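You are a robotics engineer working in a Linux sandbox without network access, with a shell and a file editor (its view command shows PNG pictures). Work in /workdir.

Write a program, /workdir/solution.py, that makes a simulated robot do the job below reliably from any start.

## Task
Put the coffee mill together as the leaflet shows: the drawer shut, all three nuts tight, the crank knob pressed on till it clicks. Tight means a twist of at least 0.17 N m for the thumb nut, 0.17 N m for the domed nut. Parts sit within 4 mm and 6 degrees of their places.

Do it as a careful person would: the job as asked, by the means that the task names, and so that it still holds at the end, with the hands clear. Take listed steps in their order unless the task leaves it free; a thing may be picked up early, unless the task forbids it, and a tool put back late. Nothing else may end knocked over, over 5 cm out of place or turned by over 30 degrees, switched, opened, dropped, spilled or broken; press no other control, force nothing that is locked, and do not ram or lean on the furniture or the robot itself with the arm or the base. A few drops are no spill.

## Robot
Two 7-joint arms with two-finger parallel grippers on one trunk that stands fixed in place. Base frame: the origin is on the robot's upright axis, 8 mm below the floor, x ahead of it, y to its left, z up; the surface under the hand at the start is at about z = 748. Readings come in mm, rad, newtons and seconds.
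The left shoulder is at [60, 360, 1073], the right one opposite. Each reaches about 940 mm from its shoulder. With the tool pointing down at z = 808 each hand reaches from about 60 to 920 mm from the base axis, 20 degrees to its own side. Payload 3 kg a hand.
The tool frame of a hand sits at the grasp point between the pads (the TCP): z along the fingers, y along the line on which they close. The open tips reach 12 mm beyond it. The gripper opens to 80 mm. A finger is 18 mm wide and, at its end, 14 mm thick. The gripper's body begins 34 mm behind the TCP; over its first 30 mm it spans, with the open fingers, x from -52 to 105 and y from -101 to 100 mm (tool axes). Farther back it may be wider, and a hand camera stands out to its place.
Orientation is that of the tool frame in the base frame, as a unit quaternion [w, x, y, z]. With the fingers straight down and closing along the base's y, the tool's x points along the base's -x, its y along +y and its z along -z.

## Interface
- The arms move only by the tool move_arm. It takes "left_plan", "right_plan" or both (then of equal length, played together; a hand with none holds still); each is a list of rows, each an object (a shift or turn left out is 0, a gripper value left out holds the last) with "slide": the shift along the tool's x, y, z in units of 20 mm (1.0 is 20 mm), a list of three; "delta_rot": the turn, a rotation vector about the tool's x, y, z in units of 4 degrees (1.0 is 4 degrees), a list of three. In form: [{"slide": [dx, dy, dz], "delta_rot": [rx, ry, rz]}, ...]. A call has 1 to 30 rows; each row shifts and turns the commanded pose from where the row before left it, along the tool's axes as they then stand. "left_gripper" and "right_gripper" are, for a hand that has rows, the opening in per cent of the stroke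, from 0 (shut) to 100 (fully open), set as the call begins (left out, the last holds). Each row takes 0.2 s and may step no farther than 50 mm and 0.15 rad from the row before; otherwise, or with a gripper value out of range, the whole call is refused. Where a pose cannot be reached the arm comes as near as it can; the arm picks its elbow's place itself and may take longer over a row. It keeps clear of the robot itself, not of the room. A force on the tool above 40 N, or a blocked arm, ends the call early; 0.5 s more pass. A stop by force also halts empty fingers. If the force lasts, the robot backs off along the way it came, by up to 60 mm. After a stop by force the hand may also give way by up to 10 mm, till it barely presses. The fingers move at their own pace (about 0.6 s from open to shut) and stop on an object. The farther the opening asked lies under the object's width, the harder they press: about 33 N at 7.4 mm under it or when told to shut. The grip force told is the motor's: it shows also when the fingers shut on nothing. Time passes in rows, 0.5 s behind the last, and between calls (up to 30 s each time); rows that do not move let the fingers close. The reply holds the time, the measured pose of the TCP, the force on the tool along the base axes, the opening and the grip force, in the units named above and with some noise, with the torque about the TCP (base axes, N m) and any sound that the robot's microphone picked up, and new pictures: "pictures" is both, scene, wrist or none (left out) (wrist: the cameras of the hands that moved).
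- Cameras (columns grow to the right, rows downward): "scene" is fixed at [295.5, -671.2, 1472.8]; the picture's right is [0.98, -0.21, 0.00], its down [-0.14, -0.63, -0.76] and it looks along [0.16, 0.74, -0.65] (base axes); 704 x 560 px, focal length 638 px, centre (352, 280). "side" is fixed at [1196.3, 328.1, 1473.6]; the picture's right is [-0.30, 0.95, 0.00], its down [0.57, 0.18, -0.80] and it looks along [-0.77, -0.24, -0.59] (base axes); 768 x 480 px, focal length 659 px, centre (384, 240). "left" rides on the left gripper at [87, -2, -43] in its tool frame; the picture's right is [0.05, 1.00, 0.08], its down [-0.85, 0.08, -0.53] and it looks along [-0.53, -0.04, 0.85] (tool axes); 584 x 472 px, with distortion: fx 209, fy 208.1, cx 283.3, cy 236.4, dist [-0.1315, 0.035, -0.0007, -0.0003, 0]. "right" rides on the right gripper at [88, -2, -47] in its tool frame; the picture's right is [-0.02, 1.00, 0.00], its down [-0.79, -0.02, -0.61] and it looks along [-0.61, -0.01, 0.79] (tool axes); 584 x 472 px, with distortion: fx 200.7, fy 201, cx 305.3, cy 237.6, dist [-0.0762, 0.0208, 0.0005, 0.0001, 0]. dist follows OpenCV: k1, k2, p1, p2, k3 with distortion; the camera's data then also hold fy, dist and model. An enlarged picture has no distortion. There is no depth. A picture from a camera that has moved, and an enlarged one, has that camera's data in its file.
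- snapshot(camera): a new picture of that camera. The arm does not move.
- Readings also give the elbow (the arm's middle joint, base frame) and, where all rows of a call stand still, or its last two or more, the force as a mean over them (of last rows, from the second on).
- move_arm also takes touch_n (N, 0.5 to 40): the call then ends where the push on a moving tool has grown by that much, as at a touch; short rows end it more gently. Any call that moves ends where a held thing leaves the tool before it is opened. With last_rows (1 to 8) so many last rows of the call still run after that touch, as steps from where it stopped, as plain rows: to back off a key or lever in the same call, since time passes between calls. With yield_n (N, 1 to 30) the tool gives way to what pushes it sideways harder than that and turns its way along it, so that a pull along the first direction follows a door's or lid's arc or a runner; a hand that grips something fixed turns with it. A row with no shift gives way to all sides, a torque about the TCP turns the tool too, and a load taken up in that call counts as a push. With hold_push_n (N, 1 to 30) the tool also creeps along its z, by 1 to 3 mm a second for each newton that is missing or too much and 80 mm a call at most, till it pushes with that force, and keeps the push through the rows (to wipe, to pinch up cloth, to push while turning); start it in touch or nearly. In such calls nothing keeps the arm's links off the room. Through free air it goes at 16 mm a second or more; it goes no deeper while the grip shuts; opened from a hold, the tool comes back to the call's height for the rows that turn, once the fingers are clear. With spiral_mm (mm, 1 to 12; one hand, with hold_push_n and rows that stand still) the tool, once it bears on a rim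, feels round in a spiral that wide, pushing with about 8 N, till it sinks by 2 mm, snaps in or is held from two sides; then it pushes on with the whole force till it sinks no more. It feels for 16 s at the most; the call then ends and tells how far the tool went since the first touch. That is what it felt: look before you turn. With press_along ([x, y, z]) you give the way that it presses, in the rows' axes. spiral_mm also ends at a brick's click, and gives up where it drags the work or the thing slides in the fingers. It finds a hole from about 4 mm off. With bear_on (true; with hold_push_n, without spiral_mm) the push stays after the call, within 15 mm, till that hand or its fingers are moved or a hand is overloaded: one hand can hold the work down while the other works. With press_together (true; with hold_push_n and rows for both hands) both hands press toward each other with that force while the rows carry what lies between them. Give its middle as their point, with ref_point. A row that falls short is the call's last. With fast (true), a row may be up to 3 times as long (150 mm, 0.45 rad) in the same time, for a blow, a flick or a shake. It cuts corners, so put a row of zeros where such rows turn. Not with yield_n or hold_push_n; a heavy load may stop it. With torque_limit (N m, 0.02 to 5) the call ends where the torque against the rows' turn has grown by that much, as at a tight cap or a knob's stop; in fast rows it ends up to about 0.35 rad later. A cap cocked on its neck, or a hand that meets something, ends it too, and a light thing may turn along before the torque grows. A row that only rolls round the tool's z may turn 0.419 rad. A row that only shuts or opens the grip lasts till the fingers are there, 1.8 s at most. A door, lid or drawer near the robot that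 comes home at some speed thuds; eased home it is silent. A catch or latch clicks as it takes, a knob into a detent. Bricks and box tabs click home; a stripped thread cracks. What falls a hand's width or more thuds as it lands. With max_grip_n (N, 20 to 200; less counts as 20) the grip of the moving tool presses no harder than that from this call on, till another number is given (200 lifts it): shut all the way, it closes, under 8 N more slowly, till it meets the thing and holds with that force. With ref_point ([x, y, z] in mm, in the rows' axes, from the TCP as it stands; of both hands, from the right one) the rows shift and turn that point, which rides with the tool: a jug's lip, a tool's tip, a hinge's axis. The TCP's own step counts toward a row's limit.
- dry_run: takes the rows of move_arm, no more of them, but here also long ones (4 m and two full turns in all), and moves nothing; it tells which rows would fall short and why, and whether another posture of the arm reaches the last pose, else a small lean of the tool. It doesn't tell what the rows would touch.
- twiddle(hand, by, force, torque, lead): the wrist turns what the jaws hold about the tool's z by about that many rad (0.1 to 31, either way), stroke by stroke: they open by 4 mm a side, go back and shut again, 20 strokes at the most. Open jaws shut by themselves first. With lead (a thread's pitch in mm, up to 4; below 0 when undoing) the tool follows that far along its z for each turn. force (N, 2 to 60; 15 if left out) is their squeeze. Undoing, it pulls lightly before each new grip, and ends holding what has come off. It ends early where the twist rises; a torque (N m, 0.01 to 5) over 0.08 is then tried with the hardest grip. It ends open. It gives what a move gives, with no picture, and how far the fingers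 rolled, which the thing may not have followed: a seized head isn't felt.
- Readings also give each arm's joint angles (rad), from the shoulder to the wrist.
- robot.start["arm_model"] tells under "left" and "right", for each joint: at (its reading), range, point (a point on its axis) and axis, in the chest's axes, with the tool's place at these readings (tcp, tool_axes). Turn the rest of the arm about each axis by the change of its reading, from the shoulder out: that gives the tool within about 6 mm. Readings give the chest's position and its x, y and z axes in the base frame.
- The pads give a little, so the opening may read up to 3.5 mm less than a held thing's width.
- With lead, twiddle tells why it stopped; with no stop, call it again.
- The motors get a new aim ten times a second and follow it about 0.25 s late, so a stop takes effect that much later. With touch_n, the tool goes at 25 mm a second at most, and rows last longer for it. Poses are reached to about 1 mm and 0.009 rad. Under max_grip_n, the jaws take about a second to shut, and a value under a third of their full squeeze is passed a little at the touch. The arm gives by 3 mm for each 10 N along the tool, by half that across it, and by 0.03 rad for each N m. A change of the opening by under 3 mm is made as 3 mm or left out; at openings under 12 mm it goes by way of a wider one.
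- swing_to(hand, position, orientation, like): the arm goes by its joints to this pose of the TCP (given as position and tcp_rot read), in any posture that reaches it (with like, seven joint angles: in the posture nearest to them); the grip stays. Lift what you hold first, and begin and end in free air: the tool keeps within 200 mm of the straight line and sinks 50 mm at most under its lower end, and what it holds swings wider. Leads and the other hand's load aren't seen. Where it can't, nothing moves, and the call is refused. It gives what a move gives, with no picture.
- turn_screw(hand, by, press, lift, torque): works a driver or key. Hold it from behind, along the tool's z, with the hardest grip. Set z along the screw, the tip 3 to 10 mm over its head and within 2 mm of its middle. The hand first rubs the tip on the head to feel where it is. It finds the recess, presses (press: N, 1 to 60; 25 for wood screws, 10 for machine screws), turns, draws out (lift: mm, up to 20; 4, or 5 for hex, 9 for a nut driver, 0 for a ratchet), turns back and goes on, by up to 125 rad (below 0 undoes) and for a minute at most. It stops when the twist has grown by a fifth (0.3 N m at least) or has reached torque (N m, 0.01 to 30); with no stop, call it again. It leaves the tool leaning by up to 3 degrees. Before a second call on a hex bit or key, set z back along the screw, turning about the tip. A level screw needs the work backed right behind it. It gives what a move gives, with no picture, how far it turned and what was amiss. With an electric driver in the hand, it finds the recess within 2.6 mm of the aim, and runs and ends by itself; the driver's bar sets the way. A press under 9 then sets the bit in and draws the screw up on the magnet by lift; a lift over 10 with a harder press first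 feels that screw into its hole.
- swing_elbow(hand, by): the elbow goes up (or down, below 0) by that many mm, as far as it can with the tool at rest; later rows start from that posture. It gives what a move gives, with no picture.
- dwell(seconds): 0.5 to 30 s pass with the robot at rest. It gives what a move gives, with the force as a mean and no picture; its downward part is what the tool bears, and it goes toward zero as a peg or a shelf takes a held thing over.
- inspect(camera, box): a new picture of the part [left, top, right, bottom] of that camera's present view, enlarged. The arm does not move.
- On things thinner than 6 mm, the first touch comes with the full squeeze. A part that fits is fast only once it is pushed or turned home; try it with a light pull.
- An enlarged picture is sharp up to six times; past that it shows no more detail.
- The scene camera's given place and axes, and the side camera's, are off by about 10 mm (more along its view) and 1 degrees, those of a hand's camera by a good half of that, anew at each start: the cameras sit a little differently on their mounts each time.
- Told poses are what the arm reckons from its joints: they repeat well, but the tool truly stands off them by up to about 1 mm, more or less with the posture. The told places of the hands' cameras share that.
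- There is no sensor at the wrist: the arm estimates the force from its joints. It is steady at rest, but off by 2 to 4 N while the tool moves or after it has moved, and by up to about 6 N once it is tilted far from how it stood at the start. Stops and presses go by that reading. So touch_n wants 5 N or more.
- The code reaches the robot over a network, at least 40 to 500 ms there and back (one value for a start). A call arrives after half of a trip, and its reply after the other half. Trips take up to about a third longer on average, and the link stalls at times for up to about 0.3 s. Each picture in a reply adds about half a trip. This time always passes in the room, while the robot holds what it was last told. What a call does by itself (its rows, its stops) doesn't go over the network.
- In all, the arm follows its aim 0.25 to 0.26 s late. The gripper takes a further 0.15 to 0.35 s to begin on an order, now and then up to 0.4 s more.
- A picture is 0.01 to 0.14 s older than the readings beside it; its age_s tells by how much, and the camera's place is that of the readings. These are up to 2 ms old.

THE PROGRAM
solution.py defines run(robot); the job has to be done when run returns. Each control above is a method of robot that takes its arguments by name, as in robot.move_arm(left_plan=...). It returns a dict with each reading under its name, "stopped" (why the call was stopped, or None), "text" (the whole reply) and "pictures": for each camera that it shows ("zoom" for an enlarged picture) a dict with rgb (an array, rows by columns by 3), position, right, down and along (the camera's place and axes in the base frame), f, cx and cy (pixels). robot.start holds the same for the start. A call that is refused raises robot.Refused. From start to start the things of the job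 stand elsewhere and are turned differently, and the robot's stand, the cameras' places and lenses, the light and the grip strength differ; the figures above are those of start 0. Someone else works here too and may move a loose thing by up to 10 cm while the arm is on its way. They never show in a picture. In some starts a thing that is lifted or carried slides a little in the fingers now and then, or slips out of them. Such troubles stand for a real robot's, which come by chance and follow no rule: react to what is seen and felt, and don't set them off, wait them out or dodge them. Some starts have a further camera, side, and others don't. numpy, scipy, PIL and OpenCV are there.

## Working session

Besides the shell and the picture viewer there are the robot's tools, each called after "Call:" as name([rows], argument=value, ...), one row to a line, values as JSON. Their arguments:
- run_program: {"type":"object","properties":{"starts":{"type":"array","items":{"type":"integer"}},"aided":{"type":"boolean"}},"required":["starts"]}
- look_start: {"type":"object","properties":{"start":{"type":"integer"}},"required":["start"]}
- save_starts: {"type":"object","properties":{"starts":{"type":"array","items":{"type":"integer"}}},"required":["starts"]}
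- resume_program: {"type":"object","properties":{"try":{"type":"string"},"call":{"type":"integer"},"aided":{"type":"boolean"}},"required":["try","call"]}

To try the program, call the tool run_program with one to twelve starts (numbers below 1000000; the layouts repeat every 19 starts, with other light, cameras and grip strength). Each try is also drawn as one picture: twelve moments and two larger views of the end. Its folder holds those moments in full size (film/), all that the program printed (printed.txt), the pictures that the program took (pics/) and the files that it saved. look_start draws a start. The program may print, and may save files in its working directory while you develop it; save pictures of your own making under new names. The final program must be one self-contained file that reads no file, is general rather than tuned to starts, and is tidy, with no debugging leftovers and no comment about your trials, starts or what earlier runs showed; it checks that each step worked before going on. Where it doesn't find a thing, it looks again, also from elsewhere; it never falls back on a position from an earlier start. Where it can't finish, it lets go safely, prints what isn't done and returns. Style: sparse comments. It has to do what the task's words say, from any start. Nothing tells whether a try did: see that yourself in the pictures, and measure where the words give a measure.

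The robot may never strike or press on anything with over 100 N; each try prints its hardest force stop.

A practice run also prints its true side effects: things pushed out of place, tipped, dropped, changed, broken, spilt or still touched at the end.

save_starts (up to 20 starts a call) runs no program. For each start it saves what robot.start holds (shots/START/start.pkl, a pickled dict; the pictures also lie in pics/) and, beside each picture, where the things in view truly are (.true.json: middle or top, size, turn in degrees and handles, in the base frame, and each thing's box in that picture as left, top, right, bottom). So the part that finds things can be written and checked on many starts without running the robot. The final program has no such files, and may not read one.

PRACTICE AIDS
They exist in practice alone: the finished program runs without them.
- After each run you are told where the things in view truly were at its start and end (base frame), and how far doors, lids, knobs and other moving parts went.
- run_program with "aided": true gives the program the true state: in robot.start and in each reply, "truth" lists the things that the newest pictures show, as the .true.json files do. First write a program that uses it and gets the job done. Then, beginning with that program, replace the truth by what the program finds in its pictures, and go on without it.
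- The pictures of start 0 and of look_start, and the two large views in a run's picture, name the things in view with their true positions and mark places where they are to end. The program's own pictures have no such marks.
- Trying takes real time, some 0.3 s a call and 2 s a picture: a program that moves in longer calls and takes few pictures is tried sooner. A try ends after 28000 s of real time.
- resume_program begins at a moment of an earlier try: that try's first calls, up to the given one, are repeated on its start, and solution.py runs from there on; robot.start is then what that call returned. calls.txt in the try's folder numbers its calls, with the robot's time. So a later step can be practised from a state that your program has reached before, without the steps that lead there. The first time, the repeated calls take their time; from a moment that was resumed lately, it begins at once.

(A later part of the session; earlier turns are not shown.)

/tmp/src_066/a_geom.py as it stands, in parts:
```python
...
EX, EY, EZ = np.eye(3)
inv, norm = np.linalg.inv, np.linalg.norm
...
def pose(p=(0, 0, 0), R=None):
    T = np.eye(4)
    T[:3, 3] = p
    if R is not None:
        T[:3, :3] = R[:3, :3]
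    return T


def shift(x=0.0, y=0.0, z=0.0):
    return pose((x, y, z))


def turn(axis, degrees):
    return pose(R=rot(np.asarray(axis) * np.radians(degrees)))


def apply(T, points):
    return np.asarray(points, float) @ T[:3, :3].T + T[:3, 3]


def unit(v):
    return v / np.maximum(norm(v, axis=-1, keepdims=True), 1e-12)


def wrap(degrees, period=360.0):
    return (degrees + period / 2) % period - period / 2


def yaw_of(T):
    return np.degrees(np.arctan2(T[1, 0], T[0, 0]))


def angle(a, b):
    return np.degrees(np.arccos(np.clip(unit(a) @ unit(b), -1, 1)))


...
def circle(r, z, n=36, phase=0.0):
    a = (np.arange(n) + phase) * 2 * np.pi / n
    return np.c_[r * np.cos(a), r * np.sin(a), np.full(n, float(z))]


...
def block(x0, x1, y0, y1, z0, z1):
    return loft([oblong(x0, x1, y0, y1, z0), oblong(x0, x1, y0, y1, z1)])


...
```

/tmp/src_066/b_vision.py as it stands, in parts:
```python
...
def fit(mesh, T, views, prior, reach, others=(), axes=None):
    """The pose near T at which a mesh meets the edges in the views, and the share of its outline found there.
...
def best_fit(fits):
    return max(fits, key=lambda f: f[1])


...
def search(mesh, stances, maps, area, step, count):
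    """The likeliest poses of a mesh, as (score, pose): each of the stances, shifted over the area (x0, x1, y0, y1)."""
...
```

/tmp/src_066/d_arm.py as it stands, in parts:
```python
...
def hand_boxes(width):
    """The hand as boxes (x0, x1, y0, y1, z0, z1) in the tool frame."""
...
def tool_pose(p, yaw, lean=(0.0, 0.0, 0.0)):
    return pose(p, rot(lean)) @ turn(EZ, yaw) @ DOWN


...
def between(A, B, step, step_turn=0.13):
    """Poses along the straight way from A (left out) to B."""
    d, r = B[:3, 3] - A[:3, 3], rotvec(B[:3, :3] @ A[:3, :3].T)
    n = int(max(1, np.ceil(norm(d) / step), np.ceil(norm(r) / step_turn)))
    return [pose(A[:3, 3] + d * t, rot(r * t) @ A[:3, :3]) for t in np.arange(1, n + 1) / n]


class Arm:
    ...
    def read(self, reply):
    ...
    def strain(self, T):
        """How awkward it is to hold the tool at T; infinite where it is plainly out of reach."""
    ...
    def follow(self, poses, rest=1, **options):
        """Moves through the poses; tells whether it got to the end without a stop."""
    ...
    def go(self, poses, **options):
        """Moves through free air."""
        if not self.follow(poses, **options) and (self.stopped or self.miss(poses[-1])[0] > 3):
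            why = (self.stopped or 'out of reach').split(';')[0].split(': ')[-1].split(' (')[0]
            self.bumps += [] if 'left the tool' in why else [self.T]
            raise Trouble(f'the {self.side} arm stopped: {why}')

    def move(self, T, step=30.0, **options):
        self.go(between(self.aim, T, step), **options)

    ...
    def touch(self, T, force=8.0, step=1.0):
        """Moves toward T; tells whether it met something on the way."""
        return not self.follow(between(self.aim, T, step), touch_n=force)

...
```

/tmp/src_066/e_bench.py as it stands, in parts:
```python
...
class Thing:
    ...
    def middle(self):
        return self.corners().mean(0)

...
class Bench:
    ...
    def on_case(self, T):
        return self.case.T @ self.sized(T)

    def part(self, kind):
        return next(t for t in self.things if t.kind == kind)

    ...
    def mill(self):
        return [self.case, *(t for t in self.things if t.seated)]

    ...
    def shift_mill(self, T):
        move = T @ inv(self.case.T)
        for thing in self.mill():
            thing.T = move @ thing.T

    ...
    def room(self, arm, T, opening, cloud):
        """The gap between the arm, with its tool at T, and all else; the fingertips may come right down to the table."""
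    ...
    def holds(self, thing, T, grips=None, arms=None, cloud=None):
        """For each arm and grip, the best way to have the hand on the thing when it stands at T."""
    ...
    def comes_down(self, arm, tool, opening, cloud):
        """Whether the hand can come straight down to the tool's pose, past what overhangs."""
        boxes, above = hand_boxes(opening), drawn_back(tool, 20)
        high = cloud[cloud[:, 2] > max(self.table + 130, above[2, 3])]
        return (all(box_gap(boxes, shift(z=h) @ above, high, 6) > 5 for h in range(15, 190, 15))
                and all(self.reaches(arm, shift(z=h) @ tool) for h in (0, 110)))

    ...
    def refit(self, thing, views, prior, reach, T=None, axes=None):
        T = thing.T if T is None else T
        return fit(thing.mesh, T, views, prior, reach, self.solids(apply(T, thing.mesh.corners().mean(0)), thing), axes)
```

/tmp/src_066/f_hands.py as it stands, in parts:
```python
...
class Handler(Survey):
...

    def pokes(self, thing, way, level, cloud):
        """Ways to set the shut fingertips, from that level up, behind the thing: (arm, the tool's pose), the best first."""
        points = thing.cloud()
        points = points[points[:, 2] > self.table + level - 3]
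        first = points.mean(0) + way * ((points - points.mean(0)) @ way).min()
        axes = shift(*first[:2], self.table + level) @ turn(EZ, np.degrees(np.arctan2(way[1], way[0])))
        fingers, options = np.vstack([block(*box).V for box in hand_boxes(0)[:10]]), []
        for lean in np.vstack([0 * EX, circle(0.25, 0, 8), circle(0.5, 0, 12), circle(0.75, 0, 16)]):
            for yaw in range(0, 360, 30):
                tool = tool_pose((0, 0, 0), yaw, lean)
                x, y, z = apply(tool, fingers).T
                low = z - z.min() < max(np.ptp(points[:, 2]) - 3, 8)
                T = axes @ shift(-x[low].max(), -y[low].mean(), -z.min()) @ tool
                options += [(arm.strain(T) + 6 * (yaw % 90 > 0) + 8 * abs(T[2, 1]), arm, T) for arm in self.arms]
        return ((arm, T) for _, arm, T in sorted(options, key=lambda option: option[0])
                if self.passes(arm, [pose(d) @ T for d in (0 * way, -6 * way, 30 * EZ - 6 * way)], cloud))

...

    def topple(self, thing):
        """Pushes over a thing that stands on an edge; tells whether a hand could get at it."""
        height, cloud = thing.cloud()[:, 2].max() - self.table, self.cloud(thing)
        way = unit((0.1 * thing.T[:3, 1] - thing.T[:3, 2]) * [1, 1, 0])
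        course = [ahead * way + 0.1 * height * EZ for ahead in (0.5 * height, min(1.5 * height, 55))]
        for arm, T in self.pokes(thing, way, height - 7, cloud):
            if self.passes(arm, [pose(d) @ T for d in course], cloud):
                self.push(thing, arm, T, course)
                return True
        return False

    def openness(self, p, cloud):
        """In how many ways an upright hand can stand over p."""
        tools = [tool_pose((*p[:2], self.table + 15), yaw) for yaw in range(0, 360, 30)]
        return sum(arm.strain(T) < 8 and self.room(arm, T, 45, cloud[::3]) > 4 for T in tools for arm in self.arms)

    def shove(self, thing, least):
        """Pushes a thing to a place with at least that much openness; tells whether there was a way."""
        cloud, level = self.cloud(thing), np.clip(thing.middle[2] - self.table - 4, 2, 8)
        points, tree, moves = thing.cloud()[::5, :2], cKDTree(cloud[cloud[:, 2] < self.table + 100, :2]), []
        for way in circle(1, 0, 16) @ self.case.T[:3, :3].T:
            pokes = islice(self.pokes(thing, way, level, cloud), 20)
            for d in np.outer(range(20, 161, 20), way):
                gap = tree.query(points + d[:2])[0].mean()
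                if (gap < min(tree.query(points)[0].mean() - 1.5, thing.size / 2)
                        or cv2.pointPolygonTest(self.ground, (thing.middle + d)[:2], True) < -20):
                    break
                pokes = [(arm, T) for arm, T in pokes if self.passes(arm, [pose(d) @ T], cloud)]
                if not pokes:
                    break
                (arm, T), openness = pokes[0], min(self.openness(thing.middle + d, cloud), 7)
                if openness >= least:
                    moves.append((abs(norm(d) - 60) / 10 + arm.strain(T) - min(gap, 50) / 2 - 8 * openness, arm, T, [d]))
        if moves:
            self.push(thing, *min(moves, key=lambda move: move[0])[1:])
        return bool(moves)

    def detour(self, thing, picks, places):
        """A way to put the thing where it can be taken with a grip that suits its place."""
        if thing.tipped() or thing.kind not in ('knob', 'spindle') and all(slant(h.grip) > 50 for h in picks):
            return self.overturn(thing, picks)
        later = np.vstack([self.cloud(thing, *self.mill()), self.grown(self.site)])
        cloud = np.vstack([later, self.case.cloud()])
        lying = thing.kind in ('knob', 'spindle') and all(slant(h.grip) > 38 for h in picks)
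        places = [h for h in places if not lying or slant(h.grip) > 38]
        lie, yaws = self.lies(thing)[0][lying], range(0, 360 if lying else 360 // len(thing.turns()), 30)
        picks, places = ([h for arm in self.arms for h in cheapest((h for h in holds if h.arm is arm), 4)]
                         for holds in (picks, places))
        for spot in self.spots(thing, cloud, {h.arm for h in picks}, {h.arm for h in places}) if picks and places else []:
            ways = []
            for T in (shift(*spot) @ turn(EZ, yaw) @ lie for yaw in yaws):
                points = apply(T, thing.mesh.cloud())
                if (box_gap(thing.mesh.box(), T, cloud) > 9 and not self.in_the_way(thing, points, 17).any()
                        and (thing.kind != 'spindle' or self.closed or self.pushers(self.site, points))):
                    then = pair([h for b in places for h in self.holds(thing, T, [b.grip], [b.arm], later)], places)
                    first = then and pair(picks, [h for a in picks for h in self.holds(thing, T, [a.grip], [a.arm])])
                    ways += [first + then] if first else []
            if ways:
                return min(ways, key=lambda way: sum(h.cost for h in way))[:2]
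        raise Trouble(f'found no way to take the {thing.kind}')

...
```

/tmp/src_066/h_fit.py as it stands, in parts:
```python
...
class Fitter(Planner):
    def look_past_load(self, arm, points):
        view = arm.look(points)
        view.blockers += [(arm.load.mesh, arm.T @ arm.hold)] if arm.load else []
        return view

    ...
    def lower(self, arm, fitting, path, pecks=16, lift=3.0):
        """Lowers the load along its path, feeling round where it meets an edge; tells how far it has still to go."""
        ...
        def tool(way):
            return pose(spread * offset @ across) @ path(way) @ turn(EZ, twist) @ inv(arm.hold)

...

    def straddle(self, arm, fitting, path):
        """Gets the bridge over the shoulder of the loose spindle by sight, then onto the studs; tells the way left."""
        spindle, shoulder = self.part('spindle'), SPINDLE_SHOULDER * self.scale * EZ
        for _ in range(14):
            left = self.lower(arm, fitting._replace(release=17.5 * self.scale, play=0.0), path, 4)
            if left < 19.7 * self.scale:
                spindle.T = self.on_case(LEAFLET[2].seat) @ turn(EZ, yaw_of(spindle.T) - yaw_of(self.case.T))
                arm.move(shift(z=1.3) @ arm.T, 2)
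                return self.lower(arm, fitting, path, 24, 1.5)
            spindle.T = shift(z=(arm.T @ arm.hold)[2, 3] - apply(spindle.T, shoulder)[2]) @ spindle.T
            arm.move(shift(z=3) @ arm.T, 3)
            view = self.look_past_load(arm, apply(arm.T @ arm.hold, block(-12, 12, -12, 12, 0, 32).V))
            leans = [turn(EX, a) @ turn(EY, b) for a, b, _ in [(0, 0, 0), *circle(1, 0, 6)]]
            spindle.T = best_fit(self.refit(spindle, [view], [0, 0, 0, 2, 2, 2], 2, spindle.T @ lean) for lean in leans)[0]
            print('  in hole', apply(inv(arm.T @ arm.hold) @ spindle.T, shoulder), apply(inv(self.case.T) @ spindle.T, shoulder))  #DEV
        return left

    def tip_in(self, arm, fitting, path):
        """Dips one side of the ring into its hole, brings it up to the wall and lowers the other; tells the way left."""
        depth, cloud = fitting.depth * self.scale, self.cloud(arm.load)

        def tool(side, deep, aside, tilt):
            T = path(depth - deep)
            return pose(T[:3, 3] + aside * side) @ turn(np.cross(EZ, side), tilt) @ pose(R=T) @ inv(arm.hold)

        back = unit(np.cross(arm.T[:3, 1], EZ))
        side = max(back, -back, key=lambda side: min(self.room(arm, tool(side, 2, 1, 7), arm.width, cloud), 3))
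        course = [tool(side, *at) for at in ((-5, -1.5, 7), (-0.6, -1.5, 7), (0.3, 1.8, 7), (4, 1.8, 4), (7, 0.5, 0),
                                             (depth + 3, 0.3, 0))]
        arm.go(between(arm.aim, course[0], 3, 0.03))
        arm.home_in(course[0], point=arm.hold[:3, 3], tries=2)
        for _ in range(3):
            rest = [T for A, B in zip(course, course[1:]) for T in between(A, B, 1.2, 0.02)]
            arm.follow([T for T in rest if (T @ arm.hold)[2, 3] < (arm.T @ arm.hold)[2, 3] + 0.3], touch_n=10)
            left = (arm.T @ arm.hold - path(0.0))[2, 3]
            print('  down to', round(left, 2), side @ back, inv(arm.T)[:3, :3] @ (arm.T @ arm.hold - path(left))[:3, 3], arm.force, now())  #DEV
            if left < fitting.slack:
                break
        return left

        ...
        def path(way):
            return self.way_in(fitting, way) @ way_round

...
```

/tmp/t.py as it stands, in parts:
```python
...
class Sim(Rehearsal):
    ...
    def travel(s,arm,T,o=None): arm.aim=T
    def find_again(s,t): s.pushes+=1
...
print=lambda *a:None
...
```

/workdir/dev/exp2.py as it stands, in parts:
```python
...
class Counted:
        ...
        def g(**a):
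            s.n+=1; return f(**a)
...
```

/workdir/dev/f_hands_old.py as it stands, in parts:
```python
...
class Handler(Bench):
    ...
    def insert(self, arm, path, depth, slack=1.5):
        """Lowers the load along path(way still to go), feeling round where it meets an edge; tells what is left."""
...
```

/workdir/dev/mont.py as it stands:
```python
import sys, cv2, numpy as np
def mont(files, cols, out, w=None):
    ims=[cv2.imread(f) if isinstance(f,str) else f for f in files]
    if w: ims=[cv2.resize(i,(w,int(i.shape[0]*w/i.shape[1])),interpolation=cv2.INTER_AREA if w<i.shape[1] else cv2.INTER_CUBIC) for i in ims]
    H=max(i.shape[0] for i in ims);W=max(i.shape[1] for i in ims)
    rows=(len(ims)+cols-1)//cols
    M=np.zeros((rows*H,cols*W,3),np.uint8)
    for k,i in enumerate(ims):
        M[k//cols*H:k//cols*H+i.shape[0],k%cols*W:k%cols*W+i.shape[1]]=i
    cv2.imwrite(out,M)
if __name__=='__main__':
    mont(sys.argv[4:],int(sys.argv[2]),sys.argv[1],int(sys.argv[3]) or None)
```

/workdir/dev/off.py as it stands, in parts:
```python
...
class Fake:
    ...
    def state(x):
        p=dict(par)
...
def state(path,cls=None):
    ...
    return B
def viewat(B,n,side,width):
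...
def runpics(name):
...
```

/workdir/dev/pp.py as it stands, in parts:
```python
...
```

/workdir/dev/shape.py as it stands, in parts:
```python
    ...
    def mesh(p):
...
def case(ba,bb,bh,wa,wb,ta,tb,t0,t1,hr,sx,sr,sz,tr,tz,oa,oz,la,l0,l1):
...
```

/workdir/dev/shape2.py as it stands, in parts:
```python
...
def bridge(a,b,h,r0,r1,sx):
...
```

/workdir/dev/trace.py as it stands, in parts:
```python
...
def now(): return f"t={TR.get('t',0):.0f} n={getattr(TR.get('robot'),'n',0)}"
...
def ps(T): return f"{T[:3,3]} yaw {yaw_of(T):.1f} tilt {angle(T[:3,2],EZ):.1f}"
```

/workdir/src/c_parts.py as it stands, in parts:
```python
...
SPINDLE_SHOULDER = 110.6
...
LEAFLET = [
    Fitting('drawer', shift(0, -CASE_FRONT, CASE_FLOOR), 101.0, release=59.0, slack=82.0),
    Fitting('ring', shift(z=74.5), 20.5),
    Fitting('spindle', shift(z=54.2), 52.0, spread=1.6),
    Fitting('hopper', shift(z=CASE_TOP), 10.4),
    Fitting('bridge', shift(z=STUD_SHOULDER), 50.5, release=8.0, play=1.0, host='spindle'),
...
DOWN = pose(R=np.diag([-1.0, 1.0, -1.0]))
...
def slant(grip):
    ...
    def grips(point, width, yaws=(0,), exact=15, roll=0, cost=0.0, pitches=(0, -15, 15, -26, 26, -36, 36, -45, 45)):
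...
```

```bash
cd /workdir && cat > /tmp/c.py <<'EOF'
import glob,re,numpy as np
np.set_printoptions(precision=2,suppress=True,linewidth=200)
R={k:[] for k in ('first','down','peck')}
for f in sorted(glob.glob('/workdir/runs/0[3-6]*_start*/log.txt')):
    s=open(f).read(); m=re.search(r'\ntake bridge.*?(mounted bridge|TROUBLE)',s,re.S)
    if not m or int(f.split('/')[3][:3])<40: continue
    first=True; edge=0
    for l in m.group(0).split('\n'):
        v=[np.array(x.split(),float) for x in re.findall(r'\[([-\d. ]+)\]',l)]
        if 'down to' in l:
            e=float(l.split()[2]); R['first' if first else 'down'].append((*v[0],e<19)); first=False
            if e<19: break
        elif 'peck' in l:
            ok=float(l.split()[1])>1.6; R['peck'].append((*v[1],ok))
            if ok: break
for k,r in R.items():
    r=np.array(r); print(k,len(r),r[:,2].mean().round(2),'sd',r[:,:2].std(0),'mean',r[:,:2].mean(0),'ok mean',r[r[:,2]>0,:2].mean(0),r[r[:,2]>0,:2].std(0))
    for c in (0,1): print('  ','xy'[c],[(f'{a}:',f'{int(r[m,2].sum())}/{m.sum()}') for a,b in zip([-9,-.5,-.3,-.1,.1,.3,.5],[-.5,-.3,-.1,.1,.3,.5,9]) for m in [(r[:,c]>=a)&(r[:,c]<b)]])
EOF
python3 /tmp/c.py | tr -d "'(),"; cat > /tmp/b.py <<'EOF'
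exec(open('/workdir/dev/off.py').read())
B=state('068_start169/state_'+sys.argv[1]); B.pics=runpics('067_start169')
br,sp=B.part('bridge'),B.part('spindle'); g=B.grips['bridge'][0]
sh=SPINDLE_SHOULDER*B.scale*EZ; ims=[]
side=min(('left','right'),key=lambda s:angle(viewat(B,264,s,21).blockers[0][1][:3,2],-EZ)); print(side,B.scale)
for n in (264,271,278,286,293,301,309,317,325,332,340,346,353,361,369,376):
    v=viewat(B,n,side,21.7); tool=v.blockers[0][1]
    if n in (264,376):
        T,q=fit(br.mesh,tool@inv(g.G),[v],(0.8,0.5,0.6,0.3,3,2),3,axes=tool); hold=inv(tool)@T; print('hold',ps(hold@g.G),q); continue
    T,q=fit(br.mesh,tool@hold,[v],(0.1,0.3,1,0.3,.5,.5),2,[(sp.mesh,tool@hold@pose(-sh-3*EZ))],axes=tool); d=inv(tool@hold)@T
    v.blockers.append((br.mesh,T))
    fs=[fit(sp.mesh,pose((*T[:2,3],sp.T[2,3]))@turn(EZ,y),[v],[1,1,0,0,0,5],2) for y in range(0,90,15)]
    S,q2=best_fit(fs); C=inv(pose(B.case.T[:3,3],T))
    print(n,'slip',d[:3,3],round(q,2),'bridge',(T-B.on_case(LEAFLET[4].seat))[:3,3]@T[:3,:3],'rel',apply(inv(T)@S,sh),round(wrap(yaw_of(S),90)),round(q2,2))
EOF
python3 /tmp/b.py $(grep -B1 "^take bridge" runs/068_start169/log.txt | head -1 | cut -d' ' -f3)
```

```text
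first 54 0.33 sd [0.28 0.48] mean [-0.08 -0.03] ok mean [0.03 0.05] [0.22 0.21]
   x [-9: 0/3 -0.5: 2/6 -0.3: 2/14 -0.1: 7/15 0.1: 5/10 0.3: 2/6 0.5: 0/0]
   y [-9: 0/11 -0.5: 1/3 -0.3: 4/8 -0.1: 7/13 0.1: 4/8 0.3: 1/1 0.5: 1/10]
down 82 0.26 sd [0.4  0.48] mean [-0.24 -0.11] ok mean [-0.11  0.03] [0.3  0.24]
   x [-9: 2/20 -0.5: 4/14 -0.3: 6/18 -0.1: 5/16 0.1: 2/6 0.3: 0/4 0.5: 2/4]
   y [-9: 0/16 -0.5: 2/13 -0.3: 3/10 -0.1: 8/18 0.1: 5/12 0.3: 2/5 0.5: 1/8]
peck 186 0.08 sd [0.44 0.32] mean [-0.02  0.04] ok mean [-0.27  0.02] [0.52 0.31]
   x [-9: 7/28 -0.5: 2/19 -0.3: 1/29 -0.1: 1/28 0.1: 1/39 0.3: 1/21 0.5: 2/22]
   y [-9: 2/9 -0.5: 0/22 -0.3: 2/28 -0.1: 5/45 0.1: 3/37 0.3: 3/34 0.5: 0/11]
268 268
right 1.0372366424587367
hold [ 0.25 -0.2  -0.62] yaw 0.3 tilt 0.2 0.7265482890997719
271 slip [ 0.05 -0.02 -0.2 ] 0.7 bridge [-0.65  0.53 24.99] rel [-0.18 -0.36 -2.35] 23 0.65
278 slip [ 0.08 -0.01 -0.02] 0.7 bridge [-2.23  0.53 25.33] rel [ 0.26 -0.06 -2.7 ] 28 0.64
286 slip [0.07 0.01 0.01] 0.7 bridge [-2.21  0.02 25.23] rel [ 0.54  0.28 -2.6 ] 27 0.66
293 slip [ 0.08 -0.01  0.01] 0.69 bridge [-2.43 -0.97 25.2 ] rel [ 0.93  1.14 -2.55] 26 0.67
301 slip [0.08 0.   0.02] 0.7 bridge [-2.31  0.76 25.39] rel [ 0.49 -0.48 -2.77] 24 0.66
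309 slip [0.07 0.01 0.03] 0.7 bridge [-1.32 -0.25 25.16] rel [-0.19  0.38 -2.52] 24 0.66
317 slip [0.07 0.   0.03] 0.7 bridge [-2.18  0.17 25.56] rel [ 1.08  0.16 -2.94] 25 0.66
325 slip [0.07 0.   0.04] 0.71 bridge [-1.4   0.72 25.59] rel [-0.42 -0.24 -2.97] 26 0.64
332 slip [0.08 0.01 0.04] 0.7 bridge [-1.33  0.1  25.48] rel [ 0.35 -0.04 -2.84] 25 0.66
340 slip [ 0.06 -0.02 -0.09] 0.7 bridge [-0.67  0.4  24.82] rel [-0.3  -0.18 -2.2 ] 30 0.64
346 slip [ 0.05 -0.   -0.09] 0.71 bridge [-1.3   0.86 25.29] rel [ 0.11 -0.48 -2.66] 23 0.65
353 slip [0.07 0.01 0.04] 0.69 bridge [-1.82 -0.32 24.97] rel [ 0.51  0.37 -2.35] 27 0.65
361 slip [ 0.05 -0.02 -0.1 ] 0.71 bridge [-1.4   0.01 25.76] rel [-0.26  0.33 -3.13] 24 0.65
369 slip [0.08 0.   0.05] 0.71 bridge [-2.4  -0.39 25.45] rel [ 0.28  0.67 -2.82] 32 0.63
hold [ 0.24 -0.19 -0.65] yaw 0.2 tilt 0.2 0.7150193211323682
```

```bash
cd /workdir && cat > /tmp/e.py <<'EOF'
import sys; sys.path.insert(0,'/workdir/dev'); from ed import *
cut('h_fit.py','    def straddle(','    def tip_in(','''    def straddle(self, arm, fitting, path):
        """Gets the bridge over the shoulder of the loose spindle by sight, then onto the studs; tells the way left."""
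        spindle = self.part('spindle')
        first, view_axis = spindle.T, unit(arm.T[:3, 0] * [1, 1, 0])
        for guess in (0, 0.5, -0.5, 0, 0.9, -0.9) * 2:
            left = self.lower(arm, fitting._replace(release=17.5 * self.scale, play=0.0), path, 4)
            if left < 19.7 * self.scale:
                spindle.T = self.on_case(LEAFLET[2].seat) @ turn(EZ, yaw_of(spindle.T) - yaw_of(self.case.T))
                arm.move(shift(z=1.3) @ arm.T, 2)
                return self.lower(arm, fitting, path, 24, 1.5)
            spindle.T = first
            arm.go([shift(z=3) @ arm.T, path(left + 3) @ inv(arm.hold)], rest=4)
            view = self.look_past_load(arm, apply(arm.T @ arm.hold, block(-12, 12, -12, 12, 0, 32).V))
            seen = best_fit(self.refit(spindle, [view], [1, 1, 0, 0, 0, 5], 2, first @ turn(EZ, yaw)) for yaw in range(0, 90, 15))[0]
            off = np.clip((seen - first)[:3, 3], -1.5, 1.5)
            spindle.T = pose(first[:3, 3] + off + (guess - 0.4 * off @ view_axis) * view_axis, seen)
            print('  in hole', off @ arm.T[:3, :3], apply(inv(arm.T @ arm.hold) @ seen, SPINDLE_SHOULDER * self.scale * EZ), guess)  #DEV
        return left

''')
EOF
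python3 /tmp/e.py; grep "== saved\|^take sleeve" runs/061_start147/log.txt | grep -B1 "take sleeve"; python3 dev/seq.py 067_start166 560 690 | cut -c1-1100
```

```text
== saved 845 (5, None) t=1656 n=845
take sleeve right 4.6 lean 15 open 14 t=1656 n=845
I560[718,-139,916] 15.3 5.4 2.1 4.0 I565[671,-125,1140] i I567[671,-124,1140] I568[671,-125,1140] i i 3.1 I572[655,-71,916] 13.2 1.1 2.5 2.9 2.2 I578[670,-125,1140] i i i i i 3.0 I585[656,-72,916] 13.2 1.1 2.5 2.9 2.2 I591[668,-126,1139] I592[669,-126,1139] i i i i 3.1 I598[656,-71,917] 13.4 1.1 2.5 2.9 2.2 I604[670,-125,1140] i i i i i 3.1 I611[656,-72,915] 13.9 1.1 2.6 2.9 2.2 I617[670,-125,1140] I618[670,-125,1139] i i i i 3.1 I624[656,-71,916] 13.9 1.1 2.5 2.9 2.2 I630[671,-126,1140] I631[671,-125,1140] i i i i 3.0 I637[657,-71,916] 13.8 1.1 2.5 2.9 2.2 I643[670,-125,1140] i I645[670,-125,1139] i i i 3.1 I650[657,-72,916] 14.0 1.1 2.5 2.9 2.2 I656[670,-125,1140] i i i i i 3.1 I663[657,-71,916] 14.3 1.1 2.5 2.9 2.2 I669[669,-125,1139] i i i i i 3.2 I676[656,-71,916] 14.1 1.1 2.5 3.0 3.4 1.9 1.1 1.6
```

```bash
cd /workdir && cat > /tmp/d.py <<'EOF'
exec(open('/workdir/dev/off.py').read())
B=state('061_start147/state_845'); B.shift_mill(shift(615,106,B.table)@turn(EZ,-81)); s=B.part('sleeve'); L=B.part('leaflet')
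s.T=shift(821,24,B.table); print(ps(L.T),L.mesh.V[:,0].max(),'in leaflet frame',apply(inv(L.T),s.middle),B.table)
print([(t.kind,t.middle[:2].round()) for t in B.things if not t.seated])
for name,cloud in (('all',B.cloud(s)),('no leaflet',B.cloud(s,L)),('no mill',B.cloud(s,*B.mill())),('none',B.cloud(s,L,*B.mill()))):
    print(name,[(h.arm.side[0],round(slant(h.grip)),round(h.cost)) for h in B.holds(s,s.T,cloud=cloud)])
cloud=B.cloud(s)
for way in circle(1,0,16):
    P=list(islice(B.pokes(s,way,2.3,cloud),5)); print(way[:2],len(P),end=';')
EOF
python3 /tmp/d.py | sed 's/array//g'; python3 dev/pp.py 2 400 067_166:572,567
```

```text
[810.87 159.96 736.94] yaw -82.9 tilt 0.0 200.0 in leaflet frame [136.17  -6.66   1.14] 731.4663574620239
[('case', ([615., 106.])), ('leaflet', ([900., 171.])), ('rest', ([658., -82.])), ('crank', ([ 521., -103.])), ('holder', ([679., 277.])), ('setting ring', ([456., -18.])), ('knob', ([ 778., -337.])), ('sleeve', ([821.,  24.])), ('domed nut', ([ 642., -333.]))]
all []
no leaflet []
no mill []
none [('l', 15, 6), ('l', 15, 9), ('l', 26, 7), ('r', 26, 9), ('l', 36, 8), ('r', 36, 9)]
[1. 0.] 0;[0.92 0.38] 0;[0.71 0.71] 1;[0.38 0.92] 1;[0. 1.] 1;[-0.38  0.92] 0;[-0.71  0.71] 0;[-0.92  0.38] 0;[-1.  0.] 0;[-0.92 -0.38] 0;[-0.71 -0.71] 0;[-0.38 -0.92] 0;[-0. -1.] 0;[ 0.38 -0.92] 0;[ 0.71 -0.71] 0;[ 0.92 -0.38] 0;
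```

View /workdir/v/a.png

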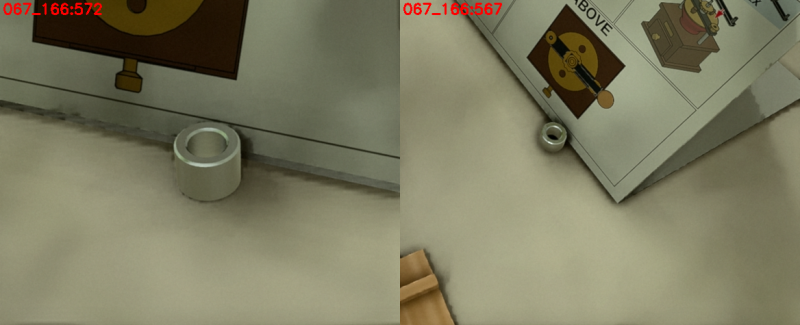

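```bash
cd /workdir && cat > /tmp/e.py <<'EOF'
import sys; sys.path.insert(0,'/workdir/dev'); from ed import *
cut('f_hands.py','    def pokes(','    def topple(','''    def tip_poses(self, axes, tip_of, backs, cloud):
        """Ways to bring a point of the shut fingertips to the origin of the axes: (arm, the tool's pose), the best first."""
        fingers, options = np.vstack([block(*box).V for box in hand_boxes(0)[:10]]), []
        for lean in np.vstack([0 * EX, circle(0.25, 0, 8), circle(0.5, 0, 12), circle(0.75, 0, 16)]):
            for yaw in range(0, 360, 30):
                tool = tool_pose((0, 0, 0), yaw, lean)
                T = axes @ pose(-tip_of(apply(tool, fingers))) @ tool
                options += [(arm.strain(T) + 6 * (yaw % 90 > 0) + 8 * abs(T[2, 1]), arm, T) for arm in self.arms]
        return ((arm, T) for _, arm, T in sorted(options, key=lambda option: option[0])
                if self.passes(arm, [T, *(pose(d) @ T for d in backs)], cloud))

    def pokes(self, thing, way, level, cloud):
        """Ways to set the fingertips behind the thing, from that level up."""
        points = thing.cloud()
        points = points[points[:, 2] > self.table + level - 3]
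        first = points.mean(0) + way * ((points - points.mean(0)) @ way).min()
        axes = shift(*first[:2], self.table + level) @ turn(EZ, np.degrees(np.arctan2(way[1], way[0])))

        def foremost(fingers):
            x, y, z = fingers[fingers[:, 2] - fingers[:, 2].min() < max(np.ptp(points[:, 2]) - 3, 8)].T
            return np.array([x.max(), y.mean(), z.min()])

        return self.tip_poses(axes, foremost, [-6 * way, 30 * EZ - 6 * way], cloud)

    def dabs(self, thing, cloud):
        """Ways to set the fingertips on top of the thing."""
        def lowest(points):
            return points[points[:, 2] < points[:, 2].min() + 1.5].mean(0)

        return self.tip_poses(pose(-lowest(-thing.cloud()), self.case.T), lowest, [30 * EZ], cloud)

    def passes(self, arm, tools, cloud):
        return all(arm.strain(T) < np.inf and self.room(arm, T, 0, cloud) > 2 and self.comes_down(arm, T, 0, cloud) for T in tools)

    def push(self, thing, arm, T, course, on_top=False):
        """Moves the fingertips from T, where they meet the thing, by the shifts of the course."""
        print('push', on_top, thing.kind, arm.side, ps(thing.T), 'tool', ps(T @ DOWN), course[-1], now())  #DEV
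        back = 0 * EZ if on_top else -6 * unit(course[0] * [1, 1, 0])
        self.travel(arm, pose(back + 30 * EZ) @ T, 0)
        if on_top:
            arm.move(shift(z=5) @ T, 5)
            arm.touch(shift(z=-6) @ T, 6)
            print('  dab', (arm.T - T)[:3, 3], arm.force)  #DEV
            T = shift(z=-1.5) @ arm.T
        tools, force = [arm.aim, *(pose(d) @ T for d in (back, *course))], 20 if on_top or thing is self.case else 10
        if not arm.follow([P for A, B in zip(tools, tools[1:]) for P in between(A, B, 4)], touch_n=force):
            arm.bumps.append(arm.T)
        print('  pushed by', (arm.T - T)[:3, 3], arm.force)  #DEV
        move = shift(*(arm.T - T)[:2, 3])
        for moved in self.mill() if thing is self.case else [thing]:
            moved.T = move @ moved.T
        arm.go([pose(back / 2 + z * EZ) @ arm.aim for z in range(0, 41, 8)])
        self.find_again(thing)

''')
cut('f_hands.py','    def shove(','    def detour(','''    def shoves(self, thing, way, pokes, cloud):
        """How far the thing can be moved that way, as (cost, the openness there, arm, the tool's pose, course)."""
        points, tree = thing.cloud()[::5, :2], cKDTree(cloud[cloud[:, 2] < self.table + 100, :2])
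        for d in np.outer(range(20, 161, 20), way):
            gap = tree.query(points + d[:2])[0].mean()
            if (gap < min(tree.query(points)[0].mean() - 1.5, thing.size / 2)
                    or cv2.pointPolygonTest(self.ground, (thing.middle + d)[:2], True) < -20):
                return
            pokes = [(arm, T) for arm, T in pokes if self.passes(arm, [pose(d) @ T], cloud)]
            if not pokes:
                return
            (arm, T), openness = pokes[0], min(self.openness(thing.middle + d, cloud), 7)
            yield abs(norm(d) - 60) / 10 + arm.strain(T) - min(gap, 50) / 2 - 8 * openness, openness, arm, T, [d]

    def shove(self, thing, least):
        """Pushes a thing, or else drags it, to a place with at least that much openness; tells whether there was a way."""
        cloud, level = self.cloud(thing), np.clip(thing.middle[2] - self.table - 4, 2, 8)
        dabs, moves = list(islice(self.dabs(thing, cloud), 20)), []
        for way in circle(1, 0, 16) @ self.case.T[:3, :3].T:
            for on_top, pokes in enumerate((islice(self.pokes(thing, way, level, cloud), 20), dabs)):
                moves += [(cost + 25 * on_top, *move, on_top) for cost, openness, *move in self.shoves(thing, way, pokes, cloud)
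                          if openness >= least]
        if moves:
            self.push(thing, *min(moves, key=lambda move: move[0])[1:])
        return bool(moves)

''')
EOF
python3 /tmp/e.py; cat >> /tmp/d.py <<'EOF'
print(); print([(a.side[0],round(a.strain(T)),ps(T@DOWN)[-20:]) for a,T in islice(B.dabs(s,cloud),6)])
B.push=lambda th,arm,T,course,top=False: print('PUSH',top,arm.side,ps(T@DOWN),course)
t=time.time(); print(B.shove(s,3),time.time()-t)
EOF
python3 /tmp/d.py | tail -3; cat /tmp/t.py | cut -c1-200
```

```text
[1. 0.] 0;[0.92 0.38] 0;[0.71 0.71] 1;[0.38 0.92] 1;[0. 1.] 1;[-0.38  0.92] 0;[-0.71  0.71] 0;[-0.92  0.38] 0;[-1.  0.] 0;[-0.92 -0.38] 0;[-0.71 -0.71] 0;[-0.38 -0.92] 0;[-0. -1.] 0;[ 0.38 -0.92] 0;[ 0.71 -0.71] 0;[ 0.92 -0.38] 0;
[]
False 2.586630344390869
exec(open('/workdir/dev/off.py').read())
import builtins
class Sim(Rehearsal):
    dislodge=Planner.dislodge
    def push(s,t,arm,T,course):
        s.log.append((t.kind[:4],*course[-1][:2].round().astype(int).tolist()))
        for m in s.mill() if t is s.case else [t]: m.T=shift(*course[-1][:2])@m.T
    def travel(s,arm,T,o=None): arm.aim=T
    def find_again(s,t): s.pushes+=1
Arm.follow=lambda s,*a,**k:True
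print=lambda *a:None
def late(s,left):
    for l in open(f'/workdir/runs/061_start{s}/log.txt'):
        if l.startswith('== saved') and f'({left}, None)' in l: return f'061_start{s}/state_{l.split()[2]}'
for s in map(int,sys.argv[2:]):
  rng=np.random.default_rng(s)
  for k in range(int(sys.argv[1])):
    left=[9,5,4,2,1][k%5]; nm=late(s,left)
    if not nm: continue
    B=Sim(state(nm)); B.log=[]; f=LEAFLET[len(B.mill())-1]; t=B.next_part(f)
    for _ in range(200):
        lies=sum(B.lies(t),[]); lie=lies[rng.integers(min(len(lies),2))]
        T=shift(*apply(B.case.T@turn(EZ,rng.uniform(0,360)),[rng.uniform(80,190),0,0])[:2])@turn(EZ,rng.uniform(0,360))@lie
        if box_gap(t.mesh.box(),T,B.cloud(t))>1 and not B.part('leaflet').encloses(T[None,:3,3]+8*EZ).any(): break
    t.T=T; p=t.middle-B.case.middle; t0=time.time()
    try: B.fetch(t,f); r='ok'
    except Trouble as e: r=str(e)
    builtins.print(s,f.kind,p[:2].round(),round(norm(p[:2])),round(angle(T[:3,2],EZ)),r,len(B.log),B.log,round(time.time()-t0),flush=True)
```

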